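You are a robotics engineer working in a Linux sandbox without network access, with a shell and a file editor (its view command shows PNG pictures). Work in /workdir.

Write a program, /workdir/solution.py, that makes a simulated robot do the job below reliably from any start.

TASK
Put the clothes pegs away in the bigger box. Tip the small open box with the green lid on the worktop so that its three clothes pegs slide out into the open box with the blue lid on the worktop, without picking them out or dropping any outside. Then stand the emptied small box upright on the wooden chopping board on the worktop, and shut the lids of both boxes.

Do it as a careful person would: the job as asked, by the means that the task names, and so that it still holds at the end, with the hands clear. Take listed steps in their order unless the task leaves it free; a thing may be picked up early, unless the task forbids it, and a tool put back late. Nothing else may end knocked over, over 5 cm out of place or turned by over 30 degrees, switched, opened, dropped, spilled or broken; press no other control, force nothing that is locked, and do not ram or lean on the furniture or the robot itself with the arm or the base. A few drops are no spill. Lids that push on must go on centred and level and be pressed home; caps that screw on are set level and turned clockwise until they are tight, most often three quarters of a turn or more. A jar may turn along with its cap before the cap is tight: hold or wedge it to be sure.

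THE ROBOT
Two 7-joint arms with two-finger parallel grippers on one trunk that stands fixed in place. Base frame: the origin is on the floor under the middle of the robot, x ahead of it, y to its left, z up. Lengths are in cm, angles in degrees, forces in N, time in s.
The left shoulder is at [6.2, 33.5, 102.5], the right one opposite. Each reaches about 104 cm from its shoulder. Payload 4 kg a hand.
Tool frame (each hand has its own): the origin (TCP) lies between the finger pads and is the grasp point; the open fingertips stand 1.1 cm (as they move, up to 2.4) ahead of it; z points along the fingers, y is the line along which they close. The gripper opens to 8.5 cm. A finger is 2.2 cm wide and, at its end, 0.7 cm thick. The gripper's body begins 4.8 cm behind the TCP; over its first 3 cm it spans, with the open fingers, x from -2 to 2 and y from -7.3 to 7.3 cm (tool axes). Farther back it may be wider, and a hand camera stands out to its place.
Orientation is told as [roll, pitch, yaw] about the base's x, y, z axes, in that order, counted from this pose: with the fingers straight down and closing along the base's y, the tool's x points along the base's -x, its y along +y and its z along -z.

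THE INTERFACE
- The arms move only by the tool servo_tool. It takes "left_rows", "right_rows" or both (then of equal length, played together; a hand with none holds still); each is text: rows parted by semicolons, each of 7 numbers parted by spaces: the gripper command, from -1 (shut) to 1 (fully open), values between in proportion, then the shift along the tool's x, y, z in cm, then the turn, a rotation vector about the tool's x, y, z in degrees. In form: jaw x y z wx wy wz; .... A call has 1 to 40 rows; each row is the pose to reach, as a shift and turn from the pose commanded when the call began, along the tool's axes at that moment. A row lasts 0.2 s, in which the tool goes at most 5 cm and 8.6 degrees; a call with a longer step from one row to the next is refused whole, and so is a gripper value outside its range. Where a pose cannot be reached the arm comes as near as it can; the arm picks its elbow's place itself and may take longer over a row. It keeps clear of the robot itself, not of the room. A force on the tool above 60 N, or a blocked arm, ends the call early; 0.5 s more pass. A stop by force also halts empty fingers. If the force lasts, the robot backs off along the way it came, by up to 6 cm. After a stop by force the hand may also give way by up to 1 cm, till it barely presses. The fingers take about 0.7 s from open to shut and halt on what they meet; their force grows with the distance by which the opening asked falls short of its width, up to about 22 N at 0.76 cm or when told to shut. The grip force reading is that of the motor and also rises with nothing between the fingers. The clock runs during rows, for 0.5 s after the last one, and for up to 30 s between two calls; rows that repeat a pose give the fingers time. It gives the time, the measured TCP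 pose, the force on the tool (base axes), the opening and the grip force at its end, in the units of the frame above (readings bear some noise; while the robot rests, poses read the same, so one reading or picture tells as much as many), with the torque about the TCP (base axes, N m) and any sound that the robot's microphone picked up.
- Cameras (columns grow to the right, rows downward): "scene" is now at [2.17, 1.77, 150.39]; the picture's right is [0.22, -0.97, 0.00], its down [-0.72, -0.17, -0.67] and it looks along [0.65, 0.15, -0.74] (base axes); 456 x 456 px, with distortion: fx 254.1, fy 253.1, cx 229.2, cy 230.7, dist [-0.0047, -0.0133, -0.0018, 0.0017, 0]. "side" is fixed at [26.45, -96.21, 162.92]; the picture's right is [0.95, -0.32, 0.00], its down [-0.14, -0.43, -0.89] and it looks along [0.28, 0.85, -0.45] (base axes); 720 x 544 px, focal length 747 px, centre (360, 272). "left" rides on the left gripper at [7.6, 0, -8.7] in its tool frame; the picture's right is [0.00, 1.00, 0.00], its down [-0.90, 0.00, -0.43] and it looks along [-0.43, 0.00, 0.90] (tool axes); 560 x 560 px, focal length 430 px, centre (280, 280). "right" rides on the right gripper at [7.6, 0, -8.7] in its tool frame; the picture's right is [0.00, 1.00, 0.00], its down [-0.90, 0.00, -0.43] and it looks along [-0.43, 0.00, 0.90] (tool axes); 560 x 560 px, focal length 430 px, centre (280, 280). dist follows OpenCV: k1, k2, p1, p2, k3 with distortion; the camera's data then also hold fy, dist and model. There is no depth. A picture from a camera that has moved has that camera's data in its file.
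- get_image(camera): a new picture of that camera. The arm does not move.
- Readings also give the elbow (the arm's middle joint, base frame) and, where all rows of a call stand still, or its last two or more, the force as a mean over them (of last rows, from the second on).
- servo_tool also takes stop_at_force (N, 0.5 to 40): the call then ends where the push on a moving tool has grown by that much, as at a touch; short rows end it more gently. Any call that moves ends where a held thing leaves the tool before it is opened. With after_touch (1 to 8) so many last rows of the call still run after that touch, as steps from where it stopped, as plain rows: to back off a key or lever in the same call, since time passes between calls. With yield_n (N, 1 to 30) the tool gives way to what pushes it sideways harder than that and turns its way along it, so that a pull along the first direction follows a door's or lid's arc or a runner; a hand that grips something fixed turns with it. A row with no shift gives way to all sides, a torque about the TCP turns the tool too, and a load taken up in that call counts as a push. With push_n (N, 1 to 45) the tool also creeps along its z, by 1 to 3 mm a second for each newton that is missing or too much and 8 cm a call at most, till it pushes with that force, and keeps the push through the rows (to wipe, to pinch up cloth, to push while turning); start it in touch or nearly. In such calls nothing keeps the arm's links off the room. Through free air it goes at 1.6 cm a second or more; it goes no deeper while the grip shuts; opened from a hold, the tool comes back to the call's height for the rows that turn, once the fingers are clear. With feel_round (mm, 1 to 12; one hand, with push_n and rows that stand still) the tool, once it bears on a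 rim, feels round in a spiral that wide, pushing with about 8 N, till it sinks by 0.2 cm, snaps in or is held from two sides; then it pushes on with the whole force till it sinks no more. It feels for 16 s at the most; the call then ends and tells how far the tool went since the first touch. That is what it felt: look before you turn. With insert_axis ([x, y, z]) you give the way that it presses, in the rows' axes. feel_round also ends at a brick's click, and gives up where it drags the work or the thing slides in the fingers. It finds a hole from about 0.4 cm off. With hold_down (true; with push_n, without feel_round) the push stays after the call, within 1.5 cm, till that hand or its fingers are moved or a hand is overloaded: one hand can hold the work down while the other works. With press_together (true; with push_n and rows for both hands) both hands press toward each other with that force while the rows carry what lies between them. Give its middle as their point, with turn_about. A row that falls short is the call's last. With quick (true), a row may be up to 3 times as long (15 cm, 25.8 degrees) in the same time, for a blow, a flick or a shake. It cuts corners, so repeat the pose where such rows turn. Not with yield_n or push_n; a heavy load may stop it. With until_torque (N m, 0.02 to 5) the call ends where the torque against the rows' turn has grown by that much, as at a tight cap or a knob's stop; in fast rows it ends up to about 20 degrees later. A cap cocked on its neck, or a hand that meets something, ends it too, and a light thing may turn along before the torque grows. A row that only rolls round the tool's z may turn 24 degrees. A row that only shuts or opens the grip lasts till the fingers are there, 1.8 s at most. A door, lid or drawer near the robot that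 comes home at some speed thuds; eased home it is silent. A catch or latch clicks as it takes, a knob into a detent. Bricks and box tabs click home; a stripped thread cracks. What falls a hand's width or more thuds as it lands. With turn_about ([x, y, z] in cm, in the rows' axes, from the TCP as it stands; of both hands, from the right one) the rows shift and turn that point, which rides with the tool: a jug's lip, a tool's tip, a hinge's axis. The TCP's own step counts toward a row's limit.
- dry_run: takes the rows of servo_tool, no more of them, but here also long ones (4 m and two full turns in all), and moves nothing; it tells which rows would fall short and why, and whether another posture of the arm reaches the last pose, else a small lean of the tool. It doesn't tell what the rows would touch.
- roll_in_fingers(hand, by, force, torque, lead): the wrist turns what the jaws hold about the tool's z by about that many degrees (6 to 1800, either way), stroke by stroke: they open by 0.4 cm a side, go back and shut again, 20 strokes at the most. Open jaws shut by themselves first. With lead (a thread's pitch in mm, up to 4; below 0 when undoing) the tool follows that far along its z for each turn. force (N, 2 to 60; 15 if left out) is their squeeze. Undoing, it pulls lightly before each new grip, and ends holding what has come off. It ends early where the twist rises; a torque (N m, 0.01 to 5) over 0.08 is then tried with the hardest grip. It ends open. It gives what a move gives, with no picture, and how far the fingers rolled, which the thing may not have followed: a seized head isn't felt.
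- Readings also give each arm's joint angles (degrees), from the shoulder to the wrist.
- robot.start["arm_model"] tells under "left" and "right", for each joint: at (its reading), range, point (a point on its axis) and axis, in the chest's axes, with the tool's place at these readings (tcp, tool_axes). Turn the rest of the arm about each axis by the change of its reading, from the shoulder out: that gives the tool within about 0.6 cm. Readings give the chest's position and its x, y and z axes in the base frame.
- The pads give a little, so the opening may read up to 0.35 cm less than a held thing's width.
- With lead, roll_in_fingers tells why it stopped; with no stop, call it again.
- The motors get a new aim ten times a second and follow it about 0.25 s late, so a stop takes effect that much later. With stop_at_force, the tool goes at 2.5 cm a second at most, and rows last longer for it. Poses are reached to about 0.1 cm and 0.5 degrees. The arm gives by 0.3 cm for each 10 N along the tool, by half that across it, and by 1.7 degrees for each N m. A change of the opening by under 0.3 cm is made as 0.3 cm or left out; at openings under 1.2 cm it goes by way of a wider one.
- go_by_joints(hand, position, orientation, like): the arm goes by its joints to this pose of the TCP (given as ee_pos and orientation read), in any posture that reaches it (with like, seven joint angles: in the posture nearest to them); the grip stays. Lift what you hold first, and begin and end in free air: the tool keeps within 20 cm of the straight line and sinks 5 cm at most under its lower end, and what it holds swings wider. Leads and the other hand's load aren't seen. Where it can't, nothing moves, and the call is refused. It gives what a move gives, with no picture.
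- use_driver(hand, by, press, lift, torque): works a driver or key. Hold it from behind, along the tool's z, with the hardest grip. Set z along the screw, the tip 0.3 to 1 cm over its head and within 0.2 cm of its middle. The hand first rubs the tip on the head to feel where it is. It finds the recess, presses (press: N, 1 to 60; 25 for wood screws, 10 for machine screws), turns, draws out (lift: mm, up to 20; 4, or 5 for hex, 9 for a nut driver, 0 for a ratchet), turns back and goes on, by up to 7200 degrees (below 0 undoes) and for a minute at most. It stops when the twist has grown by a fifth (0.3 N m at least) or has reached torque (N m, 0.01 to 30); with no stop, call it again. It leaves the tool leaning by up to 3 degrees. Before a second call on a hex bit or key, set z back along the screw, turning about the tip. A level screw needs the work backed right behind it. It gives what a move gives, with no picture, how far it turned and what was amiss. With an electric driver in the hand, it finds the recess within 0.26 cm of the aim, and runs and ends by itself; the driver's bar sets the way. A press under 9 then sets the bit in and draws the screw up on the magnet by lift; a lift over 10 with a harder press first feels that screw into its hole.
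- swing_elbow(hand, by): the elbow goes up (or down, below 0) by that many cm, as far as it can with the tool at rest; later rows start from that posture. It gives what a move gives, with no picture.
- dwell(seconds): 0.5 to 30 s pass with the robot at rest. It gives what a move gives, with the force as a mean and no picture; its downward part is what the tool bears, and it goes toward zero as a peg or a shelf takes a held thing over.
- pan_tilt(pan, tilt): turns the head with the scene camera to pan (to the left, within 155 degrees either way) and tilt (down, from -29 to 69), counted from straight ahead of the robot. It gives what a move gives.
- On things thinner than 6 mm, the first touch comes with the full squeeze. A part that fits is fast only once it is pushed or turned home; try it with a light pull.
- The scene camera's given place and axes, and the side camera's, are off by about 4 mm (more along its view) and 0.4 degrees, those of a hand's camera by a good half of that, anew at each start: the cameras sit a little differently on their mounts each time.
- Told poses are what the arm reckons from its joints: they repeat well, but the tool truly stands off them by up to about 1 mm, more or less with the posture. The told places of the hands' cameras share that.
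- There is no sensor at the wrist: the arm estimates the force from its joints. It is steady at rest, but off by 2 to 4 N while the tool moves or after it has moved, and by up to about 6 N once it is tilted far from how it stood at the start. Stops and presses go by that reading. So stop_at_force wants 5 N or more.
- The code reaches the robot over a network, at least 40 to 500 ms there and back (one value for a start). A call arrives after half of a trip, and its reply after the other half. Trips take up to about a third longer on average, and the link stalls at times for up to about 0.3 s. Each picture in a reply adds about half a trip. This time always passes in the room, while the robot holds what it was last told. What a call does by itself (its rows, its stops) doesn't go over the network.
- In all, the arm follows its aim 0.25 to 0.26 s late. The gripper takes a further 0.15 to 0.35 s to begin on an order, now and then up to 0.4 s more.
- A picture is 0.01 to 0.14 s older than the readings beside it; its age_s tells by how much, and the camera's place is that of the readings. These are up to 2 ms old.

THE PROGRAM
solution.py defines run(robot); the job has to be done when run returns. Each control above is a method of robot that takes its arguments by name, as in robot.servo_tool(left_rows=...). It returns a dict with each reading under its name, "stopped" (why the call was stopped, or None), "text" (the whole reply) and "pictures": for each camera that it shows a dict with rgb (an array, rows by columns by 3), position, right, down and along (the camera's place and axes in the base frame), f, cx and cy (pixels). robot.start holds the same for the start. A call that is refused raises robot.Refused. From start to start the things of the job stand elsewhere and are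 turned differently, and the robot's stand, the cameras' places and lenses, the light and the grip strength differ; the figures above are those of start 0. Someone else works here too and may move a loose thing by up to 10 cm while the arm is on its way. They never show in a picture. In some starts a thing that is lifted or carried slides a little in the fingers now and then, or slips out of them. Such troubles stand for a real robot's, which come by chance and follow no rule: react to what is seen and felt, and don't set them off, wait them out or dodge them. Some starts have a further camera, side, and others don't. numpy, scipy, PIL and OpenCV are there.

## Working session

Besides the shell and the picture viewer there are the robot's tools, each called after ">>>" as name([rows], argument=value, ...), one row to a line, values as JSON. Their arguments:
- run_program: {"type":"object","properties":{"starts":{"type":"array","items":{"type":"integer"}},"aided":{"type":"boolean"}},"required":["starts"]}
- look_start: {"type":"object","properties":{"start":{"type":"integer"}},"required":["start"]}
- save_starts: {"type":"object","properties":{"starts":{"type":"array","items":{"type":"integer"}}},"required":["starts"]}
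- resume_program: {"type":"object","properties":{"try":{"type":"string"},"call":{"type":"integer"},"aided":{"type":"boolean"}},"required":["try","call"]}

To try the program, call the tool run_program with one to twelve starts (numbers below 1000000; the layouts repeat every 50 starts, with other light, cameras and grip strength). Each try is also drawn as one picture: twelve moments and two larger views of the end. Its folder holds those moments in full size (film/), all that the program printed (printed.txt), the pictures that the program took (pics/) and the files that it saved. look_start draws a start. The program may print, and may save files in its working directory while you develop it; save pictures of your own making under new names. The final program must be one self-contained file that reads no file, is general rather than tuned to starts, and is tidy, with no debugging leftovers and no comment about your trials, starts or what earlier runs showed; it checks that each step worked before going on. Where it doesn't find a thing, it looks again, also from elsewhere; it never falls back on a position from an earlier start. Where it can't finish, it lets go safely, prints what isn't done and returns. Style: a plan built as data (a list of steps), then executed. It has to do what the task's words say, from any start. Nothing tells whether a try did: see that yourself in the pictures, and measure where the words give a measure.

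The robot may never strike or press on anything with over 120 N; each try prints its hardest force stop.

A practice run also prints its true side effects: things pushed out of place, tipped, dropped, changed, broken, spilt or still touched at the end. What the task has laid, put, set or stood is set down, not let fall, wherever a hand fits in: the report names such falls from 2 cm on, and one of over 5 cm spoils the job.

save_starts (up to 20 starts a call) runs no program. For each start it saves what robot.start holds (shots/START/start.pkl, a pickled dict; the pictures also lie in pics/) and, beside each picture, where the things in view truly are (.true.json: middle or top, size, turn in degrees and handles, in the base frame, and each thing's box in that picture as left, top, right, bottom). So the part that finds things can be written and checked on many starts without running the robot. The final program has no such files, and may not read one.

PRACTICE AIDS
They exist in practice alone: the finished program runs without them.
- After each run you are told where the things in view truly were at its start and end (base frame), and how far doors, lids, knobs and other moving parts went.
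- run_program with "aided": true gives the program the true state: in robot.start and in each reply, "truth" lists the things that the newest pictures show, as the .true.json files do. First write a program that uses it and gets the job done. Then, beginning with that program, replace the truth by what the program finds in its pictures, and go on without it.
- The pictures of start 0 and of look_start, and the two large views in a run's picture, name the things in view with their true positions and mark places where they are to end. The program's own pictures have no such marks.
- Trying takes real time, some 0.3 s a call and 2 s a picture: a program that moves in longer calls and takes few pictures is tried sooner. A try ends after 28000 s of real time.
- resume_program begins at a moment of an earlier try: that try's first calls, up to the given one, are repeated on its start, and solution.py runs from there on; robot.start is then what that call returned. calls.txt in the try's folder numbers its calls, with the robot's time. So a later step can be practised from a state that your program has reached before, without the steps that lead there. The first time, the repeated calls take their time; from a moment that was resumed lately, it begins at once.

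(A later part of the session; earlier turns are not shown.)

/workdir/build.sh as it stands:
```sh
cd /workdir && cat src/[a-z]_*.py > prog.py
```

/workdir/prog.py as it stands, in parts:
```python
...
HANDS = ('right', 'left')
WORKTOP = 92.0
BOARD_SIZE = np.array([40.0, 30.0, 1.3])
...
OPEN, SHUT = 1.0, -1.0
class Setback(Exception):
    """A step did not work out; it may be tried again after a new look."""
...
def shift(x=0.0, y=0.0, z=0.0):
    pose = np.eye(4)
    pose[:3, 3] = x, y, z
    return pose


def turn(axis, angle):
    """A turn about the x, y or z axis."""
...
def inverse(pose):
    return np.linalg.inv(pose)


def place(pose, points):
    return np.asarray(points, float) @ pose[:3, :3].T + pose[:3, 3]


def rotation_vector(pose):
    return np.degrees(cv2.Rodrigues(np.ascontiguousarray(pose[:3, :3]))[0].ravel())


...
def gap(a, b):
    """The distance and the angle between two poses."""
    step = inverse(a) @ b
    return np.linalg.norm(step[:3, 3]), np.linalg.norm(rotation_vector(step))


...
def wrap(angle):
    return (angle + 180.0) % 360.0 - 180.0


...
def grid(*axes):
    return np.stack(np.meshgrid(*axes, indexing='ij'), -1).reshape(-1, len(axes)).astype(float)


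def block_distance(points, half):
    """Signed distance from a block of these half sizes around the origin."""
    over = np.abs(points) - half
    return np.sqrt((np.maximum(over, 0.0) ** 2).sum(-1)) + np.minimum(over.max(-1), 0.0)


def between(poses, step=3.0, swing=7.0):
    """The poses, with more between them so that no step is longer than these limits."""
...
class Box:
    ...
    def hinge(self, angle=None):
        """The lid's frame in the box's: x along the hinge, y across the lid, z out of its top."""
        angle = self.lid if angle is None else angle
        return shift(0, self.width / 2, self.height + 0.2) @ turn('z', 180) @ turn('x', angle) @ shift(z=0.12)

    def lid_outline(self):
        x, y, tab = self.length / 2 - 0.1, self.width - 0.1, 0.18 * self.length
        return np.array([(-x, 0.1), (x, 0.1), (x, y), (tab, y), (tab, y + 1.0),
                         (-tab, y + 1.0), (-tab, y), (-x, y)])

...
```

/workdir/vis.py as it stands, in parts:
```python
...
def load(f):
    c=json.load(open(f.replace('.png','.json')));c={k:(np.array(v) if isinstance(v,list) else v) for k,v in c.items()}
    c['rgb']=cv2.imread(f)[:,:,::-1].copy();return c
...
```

```bash
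cd /workdir && cat > src/c_robot.py <<'E'
# ---------------------------------------------------------------- shapes and the room

POINT_AHEAD = np.array([[0, 0, 1, 0], [0, -1, 0, 0], [1, 0, 0, 0], [0, 0, 0, 1]], float)
POINT_DOWN = np.diag([-1.0, 1.0, -1.0, 1.0])


def pointing(position, yaw, pitch, roll=0.0):
    """A tool pose that points along yaw and down by pitch, with the camera on top."""
    return shift(*position) @ turn('z', yaw) @ turn('y', pitch) @ turn('x', roll) @ POINT_AHEAD


def rod(a, b, radius, spacing=1.3):
    """A row of spheres (x, y, z, radius) from a to b."""
    count = math.ceil(np.linalg.norm(np.subtract(a, b)) / spacing) + 1
    return np.c_[np.linspace(a, b, count), np.full(count, radius)]


def moved_shape(pose, shape):
    return np.c_[place(pose, shape[:, :3]), shape[:, 3]]


def hand_shape(jaw):
    """The hand as spheres in its tool frame."""
    parts = [rod((0, 0, -10.5), (0, 0, -31), 4.1, 2.6), rod((0, -1.5, -7), (0, 1.5, -7), 2.4, 3),
             rod((6.2, -3, -15.4), (6.2, 3, -15.4), 2.1, 2), rod((8.1, 0, -9.7), (4, 0, -11.6), 2.0, 2)]
    parts += [rod((-4.0, y, -9), (-4.0, y, -11), 1.3, 2) for y in (-1, 1)]
    share = (jaw + 1) / 2
    joints = (share * np.array([(4.75, 0.6), (4.9, -2.4), (6.5, -3.4), (6.4, -8.2)])
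              + (1 - share) * np.array([(0.35, 1.9), (0.7, -1.4), (2.3, -2.2), (5.6, -6.2)]))
    for x, side, (link, radius) in itertools.product((-0.65, 0.65), (-1, 1), enumerate((0.5, 0.8, 0.9))):
        (y0, z0), (y1, z1) = joints[link:link + 2]
        parts.append(rod((x, side * y0, z0), (x, side * y1, z1), radius, 1.6))
    return np.vstack(parts)


def box_shape(box):
    """A box with its lid as spheres in its own frame."""
    x, y = box.length / 2 - 0.4, box.width / 2 - 0.4
    loops = [[(-x, -y, z), (x, -y, z), (x, y, z), (-x, y, z)] for z in (0.5, box.height - 0.4)]
    loops.append(place(box.hinge(), np.c_[box.lid_outline(), np.zeros(8)]))
    return np.vstack([rod(loop[i - 1], loop[i], 0.35, 2.0)[1:] for loop in loops for i in range(len(loop))])


# Blocks to keep out of, as corners; x counts from the worktop's front edge.
FURNITURE = np.array([
    [(-2, -200, 0), (200, 200, WORKTOP)],       # worktop
    [(20.5, -200, 136), (200, 200, 300)],       # wall cupboards with their handles
    [(17, -78, 117), (28, -50, 140)],           # hanging towel
    [(66, -200, 0), (200, 200, 300)],           # wall
    [(-80, -12, 0), (-32, 12, 200)],            # the robot's own trunk
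], float)
BACK_ROW = np.array([
    [(41, -51, 0), (60, -26, 105)],             # mug
    [(49, -14, 0), (60, 6, 101)],               # fruit
    [(43, 7, 0), (70, 40, 119)],                # kettle
    [(58, -80, 0), (70, 40, 135)],              # bottle, tap and socket
], float)


@dataclass
class Room:
    """What the arms have to keep clear of. Distances have the safety margins taken off."""
    edge: float
    board: np.ndarray = None
    small: Box = None
    lunch: Box = None

    def blocks_distance(self, blocks, points):
        points = points - [self.edge, 0, 0]
        return np.min([block_distance(points - (low + high) / 2, (high - low) / 2) for low, high in blocks], 0)

    def distance(self, points):
        distance = self.blocks_distance(FURNITURE, points)
        if self.board is not None:
            half = BOARD_SIZE * [0.5, 0.5, 1] + [1, 1, 0]
            distance = np.minimum(distance, block_distance(place(inverse(self.board), points), half))
        for box in (self.small, self.lunch):
            if box is not None:
                distance = np.minimum(distance, box.distance(points) - 0.6)
        return distance

    def clearance(self, shape, poses):
        """The least gap between a shape at these poses and the room."""
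        points = np.stack([place(pose, shape[:, :3]) for pose in poses])
        return (self.distance(points) - shape[:, 3]).min()

    def crowding(self, shape, poses):
        """How deep a shape at these poses gets into the back of the worktop, where other things stand."""
        points = np.stack([place(pose, shape[:, :3]) for pose in poses])
        return max(0.0, (shape[:, 3] - self.blocks_distance(BACK_ROW, points)).max())

    def on_board(self, box, margin):
        corners = place(inverse(self.board) @ box.pose, grid([-0.5, 0.5], [-0.5, 0.5], [0]) * [box.length, box.width, 0])
        return bool((np.abs(corners[:, :2]) < BOARD_SIZE[:2] / 2 - margin).all())


# ---------------------------------------------------------------- the arms

class Arm:
    """One arm: its kinematics, its readings and the calls that move it."""

    def __init__(self, robot, readings, name):
        self.robot, self.readings, self.name = robot, readings, name
        self.outward = 1 if name == 'left' else -1
        self.jaw = float(np.clip(self.width / 4.25 - 1, SHUT, OPEN))
        model = readings['arm_model'][name]
        chest = shift(*readings['chest position'])
        chest[:3, :3] = np.transpose(readings['chest axes'])
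        self.rest = np.array(model['at'], float)
        self.low, self.high = np.array(model['range'], float).T
        self.points = place(chest, model['point'])
        self.axes = np.array(model['axis']) @ chest[:3, :3].T
        self.axes /= np.linalg.norm(self.axes, axis=1)[:, None]
        self.skews = np.cross(np.eye(3), self.axes[:, None])
        self.tool = shift(*model['tcp'])
        self.tool[:3, :3] = Rotation.from_matrix(np.transpose(model['tool_axes'])).as_matrix()
        self.tool = chest @ self.tool

    @property
    def pose(self):
        pose = shift(*self.readings[self.name + '_ee_pos'])
        pose[:3, :3] = Rotation.from_euler('xyz', self.readings[self.name + '_orientation'], degrees=True).as_matrix()
        return pose @ POINT_DOWN

    @property
    def joints(self):
        return np.array(self.readings[self.name + '_joint angles'], float)

    @property
    def width(self):
        return self.readings[self.name + '_width']

    def chain(self, joints):
        """The tool's pose, and a point on and the direction of each joint's axis."""
        angle = np.radians(joints - self.rest)[:, None, None]
        links = np.tile(np.eye(4), (7, 1, 1))
        links[:, :3, :3] += np.sin(angle) * self.skews + (1 - np.cos(angle)) * (self.skews @ self.skews)
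        links[:, :3, 3] = self.points - np.einsum('nij,nj->ni', links[:, :3, :3], self.points)
        for i in range(1, 7):
            links[i] = links[i - 1] @ links[i]
        points = np.einsum('nij,nj->ni', links[:, :3, :3], self.points) + links[:, :3, 3]
        return links[-1] @ self.tool, points, np.einsum('nij,nj->ni', links[:, :3, :3], self.axes)

    def shape(self, joints, hand=None):
        """The upper arm and forearm, and the hand if its shape is given, as spheres in the room."""
        tool, points, _ = self.chain(joints)
        shares = np.linspace(0.2, 1, 5)[:, None]
        links = np.vstack([points[a] + shares * (points[b] - points[a]) for a, b in ((1, 3), (3, 5))])
        links = np.c_[links, np.repeat([6.0, 5.2], 5)]
        return links if hand is None else np.vstack([links, moved_shape(tool, hand)])

    def solve(self, pose, joints, fixed=None, rounds=12):
        """Joint angles near the given ones that put the tool at the pose, limits aside; or None."""
        for _ in range(rounds):
            tool, points, axes = self.chain(joints)
            error = np.r_[pose[:3, 3] - tool[:3, 3], 30 * np.radians(rotation_vector(pose[:3, :3] @ tool[:3, :3].T))]
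            if error @ error < 0.01:
                return joints
            lever = tool[:3, 3] - points
            rates = np.hstack([axes[:, [1, 2, 0]] * lever[:, [2, 0, 1]] - axes[:, [2, 0, 1]] * lever[:, [1, 2, 0]], 30 * axes])
            if fixed is not None:
                rates[fixed] = 0.0
            change = np.degrees(rates @ np.linalg.solve(rates.T @ rates + 2 * np.eye(6), error))
            joints = joints + change * min(1.0, 25 / np.abs(change).max())
        return None

    def slack(self, joints):
        return np.minimum(joints - self.low, self.high - joints).min()

    def postures(self, pose):
        """Elbow-up postures for a pose, with the elbow more or less far out and the wrist either way."""
        for swing in (0, -25, -50, -75, 25):
            joints = self.solve(pose, np.array([10.0, 35, swing, 95, -90, -60, 0]), fixed=2, rounds=40)
            if joints is not None:
                flipped = self.solve(pose, joints * [1, 1, 1, 1, 1, -1, 1] + [0, 0, 0, 0, 180, 0, 180])
                yield from (wrap(q) for q in (joints, flipped) if q is not None and self.slack(wrap(q)) > 6)

    def track(self, poses, joints):
        """The postures in which the arm would follow the poses, or None if it could not."""
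        path, least = [], min(5.0, self.slack(joints) - 1)
        for pose in between(poses, 5.0, 12.0):
            solved = self.solve(pose, joints)
            if solved is None or self.slack(solved) < least or np.abs(solved - joints).max() > 35:
                return None
            joints = solved
            path.append(joints)
        return np.array(path)

    def servo(self, steps, **options):
        rows = ';'.join(' '.join(f'{value:.3f}' for value in (self.jaw, *step[:3, 3], *rotation_vector(step)))
                        for step in steps)
        reply = self.robot.servo_tool(**{self.name + '_rows': rows}, **options)
        self.readings.update(reply)
        return reply

    def follow(self, poses, step=3.0, swing=7.0, force=None):
        """Move through the poses. With force, stop at a touch and tell whether there was one."""
        rows = between([self.pose, *poses], step, swing)[1:]
        options = {} if force is None else {'stop_at_force': force}
        for first in range(0, len(rows), 40):
            origin, part = inverse(self.pose), rows[first:first + 40]
            stopped = self.servo([origin @ row for row in part], **options)['stopped']
            if stopped and force is not None:
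                return True
            distance, angle = gap(self.pose, part[-1])
            if stopped or distance > 1.2 or angle > 4.0:
                raise Setback(f'the {self.name} arm stopped short ({stopped or "out of reach"})')
        return False

    def grip(self, jaw):
        self.jaw = jaw
        self.servo([np.eye(4)] * 3)

    def swing(self, postures):
        """Go through the postures by the joints, in hops short enough to keep to the checked way."""
        for goal in postures:
            start = self.joints
            count = math.ceil(np.max(np.abs(goal - start) / [35, 35, 45, 45, 70, 45, 120]))
            for hop in range(1, count + 1):
                joints = start + (goal - start) * hop / count
                pose = self.chain(joints)[0]
                angles = Rotation.from_matrix((pose @ POINT_DOWN)[:3, :3]).as_euler('xyz', degrees=True)
                self.readings.update(self.robot.go_by_joints(
                    hand=self.name, position=pose[:3, 3].tolist(), orientation=angles.tolist(), like=joints.tolist()))
                if self.readings['stopped']:
                    raise Setback(f'the {self.name} arm was stopped ({self.readings["stopped"]})')


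E
sh build.sh; cat > tk.py <<'E'
import pickle,time
from prog import *
np.set_printoptions(precision=0,suppress=True,linewidth=170)
d=pickle.load(open('shots/0/start.pkl','rb'))
for h in HANDS:
    a=Arm(None,d,h);print(h,gap(a.chain(a.joints)[0],a.pose))
    for nm,p in (('park',pointing((36,42*a.outward,124),-35*a.outward,25)),('grasp',pointing((44,5,94.2),0,23)),('vert',pointing((50,0,100),0,90)),('far',pointing((88,-20,110),0,40))):
        t=time.time();Q=list(a.postures(p));print(nm,round(time.time()-t,3))
        for q in Q: print('   ',q,a.chain(q)[1][3])
E
python tk.py
```

```text
right (np.float64(0.04051968488149579), np.float64(0.05459093498087385))
park 0.007
    [ -75.   -6.    0.  109.  119. -101.  -69.] [  4. -29. 144.]
    [-75.  -6.   0. 109. -61. 101. 111.] [  4. -29. 144.]
    [-103.   -6.  -25.  109.  118. -105.  -67.] [  7. -28. 144.]
    [-103.   -6.  -25.  109.  -62.  105.  113.] [  7. -28. 144.]
    [-46.  -8.  25. 110. 121. -97. -72.] [  2. -30. 144.]
    [-46.  -8.  25. 110. -59.  97. 108.] [  2. -30. 144.]
grasp 0.002
    [ 76.  39.   0. 117. -87. -63.  26.] [ 13.  -7. 135.]
    [  76.   39.   -0.  117.   93.   63. -154.] [ 13.  -7. 135.]
    [ 58.  42. -25. 117. -82. -79.  27.] [ 21.  -9. 134.]
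    [  58.   42.  -25.  116.   98.   79. -153.] [ 21.  -9. 134.]
    [ 43.  52. -50. 116. -75. -98.  31.] [ 31. -11. 129.]
    [  43.   52.  -50.  116.  105.   98. -149.] [ 31. -11. 129.]
    [ 93.  41.  25. 118. -91. -48.  25.] [  5.  -5. 134.]
    [  93.   41.   25.  118.   89.   48. -155.] [  5.  -5. 134.]
vert 0.003
    [ 37.  35.   0.  66.   0.  79. -37.] [ 26. -19. 137.]
    [  24.   37.  -25.   65. -165.  -80.  133.] [ 29. -23. 136.]
    [ 24.  37. -25.  65.  15.  80. -47.] [ 29. -23. 136.]
    [  14.   43.  -50.   65. -148.  -85.  122.] [ 34. -27. 133.]
    [ 14.  43. -50.  65.  32.  85. -58.] [ 34. -27. 133.]
    [   8.   53.  -75.   65. -129.  -94.  111.] [ 39. -29. 128.]
    [  8.  53. -75.  65.  51.  94. -69.] [ 39. -29. 128.]
    [ 50.  36.  25.  67. 165. -80. 153.] [ 23. -14. 136.]
    [ 50.  36.  25.  67. -15.  80. -27.] [ 23. -14. 136.]
far 0.003
    [  13.   43.    0.   54. -163.  -35.  158.] [ 34. -27. 133.]
    [ 13.  43.   0.  54.  17.  35. -22.] [ 34. -27. 133.]
    [   2.   45.  -25.   53. -136.  -40.  144.] [ 35. -32. 133.]
    [  2.  45. -25.  53.  44.  40. -36.] [ 35. -32. 133.]
    [  -6.   50.  -50.   53. -112.  -49.  136.] [ 38. -37. 130.]
    [ -6.  50. -50.  53.  68.  49. -44.] [ 38. -37. 130.]
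    [-10.  59. -75.  53. -89. -61. 133.] [ 41. -40. 125.]
    [-10.  59. -75.  53.  91.  61. -47.] [ 41. -40. 125.]
    [ 23.  43.  25.  55. -13.  35.  -5.] [ 33. -22. 133.]
left (np.float64(0.03894789306868387), np.float64(0.08715189895236362))
park 0.007
    [ -75.   -6.    0.  109.  119. -101.  -69.] [  4.  29. 144.]
    [-75.  -6.   0. 109. -61. 101. 111.] [  4.  29. 144.]
    [-103.   -6.  -25.  109.  118. -105.  -67.] [  7.  28. 144.]
    [-103.   -6.  -25.  109.  -62.  105.  113.] [  7.  28. 144.]
    [-46.  -8.  25. 110. 121. -97. -72.] [  2.  30. 144.]
    [-46.  -8.  25. 110. -59.  97. 108.] [  2.  30. 144.]
grasp 0.002
    [ 71.  34.   0. 135. -76. -64.  11.] [ 14.  11. 137.]
    [  71.   34.    0.  135.  104.   64. -169.] [ 14.  11. 137.]
    [ 52.  38. -25. 134. -76. -79.  15.] [ 22.  13. 136.]
    [  52.   38.  -25.  134.  104.   79. -165.] [ 22.  13. 136.]
    [ 36.  47. -50. 134. -74. -97.  20.] [ 31.  16. 131.]
    [  36.   47.  -50.  134.  106.   97. -160.] [ 31.  16. 131.]
    [ 90.  36.  25. 136. -74. -50.   7.] [  7.   8. 136.]
vert 0.003
    [ 37.  35.   0.  66.  -0.  79. -37.] [ 26.  19. 137.]
    [  24.   37.  -25.   65. -165.  -80.  133.] [ 29.  23. 136.]
    [ 24.  37. -25.  65.  15.  80. -47.] [ 29.  23. 136.]
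    [  14.   43.  -50.   65. -148.  -85.  122.] [ 34.  27. 133.]
    [ 14.  43. -50.  65.  32.  85. -58.] [ 34.  27. 133.]
    [   8.   53.  -75.   65. -129.  -94.  111.] [ 39.  29. 128.]
    [  8.  53. -75.  65.  51.  94. -69.] [ 39.  29. 128.]
    [ 50.  36.  25.  67. 165. -80. 153.] [ 23.  14. 136.]
    [ 50.  36.  25.  67. -15.  80. -27.] [ 23.  14. 136.]
far 0.014
```

```bash
cd /workdir && cat > tk.py <<'E'
import pickle,time
from prog import *
np.set_printoptions(precision=0,suppress=True,linewidth=170)
d=pickle.load(open('shots/0/start.pkl','rb'))
for h in HANDS[:1]:
    a=Arm(None,d,h)
    for nm,p in (('park',pointing((38,38*a.outward,130),-45*a.outward,40)),('park2',pointing((42,38*a.outward,130),-40*a.outward,40))):
        t=time.time();Q=list(a.postures(p));print(nm,round(time.time()-t,3))
        for q in Q: print('   ',q,a.chain(q)[1][3],a.chain(q)[1][5])
E
python tk.py
```

```text
park 0.006
    [ -55.   -6.    0.   86.  129. -104.  -91.] [  3. -30. 144.] [ 21. -55. 150.]
    [-55.  -6.   0.  86. -51. 104.  89.] [  3. -30. 144.] [ 21. -55. 150.]
    [-85.  -6. -25.  85. -54. 108.  91.] [  5. -28. 144.] [ 21. -55. 150.]
    [ -85.   -6.  -25.   85.  126. -108.  -89.] [  5. -28. 144.] [ 21. -55. 150.]
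    [ -25.   -8.   25.   86.  132. -101.  -95.] [  1. -31. 144.] [ 21. -55. 150.]
    [-25.  -8.  25.  86. -48. 101.  85.] [  1. -31. 144.] [ 21. -55. 150.]
park2 0.006
    [-49.  -5.   0.  85. -50.  96.  82.] [  3. -30. 144.] [ 24. -53. 150.]
    [-49.  -5.   0.  85. 130. -96. -98.] [  3. -30. 144.] [ 24. -53. 150.]
    [-78.  -5. -25.  85. -53.  99.  84.] [  5. -29. 144.] [ 24. -53. 150.]
    [-78.  -5. -25.  85. 127. -99. -96.] [  5. -29. 144.] [ 24. -53. 150.]
    [-110.   -7.  -50.   84.  -57.  104.   87.] [  7. -27. 144.] [ 24. -53. 150.]
    [-110.   -7.  -50.   84.  123. -104.  -93.] [  7. -27. 144.] [ 24. -53. 150.]
    [-19.  -7.  25.  86. -47.  92.  79.] [  1. -32. 144.] [ 24. -53. 150.]
    [ -19.   -7.   25.   86.  133.  -92. -101.] [  1. -32. 144.] [ 24. -53. 150.]
```

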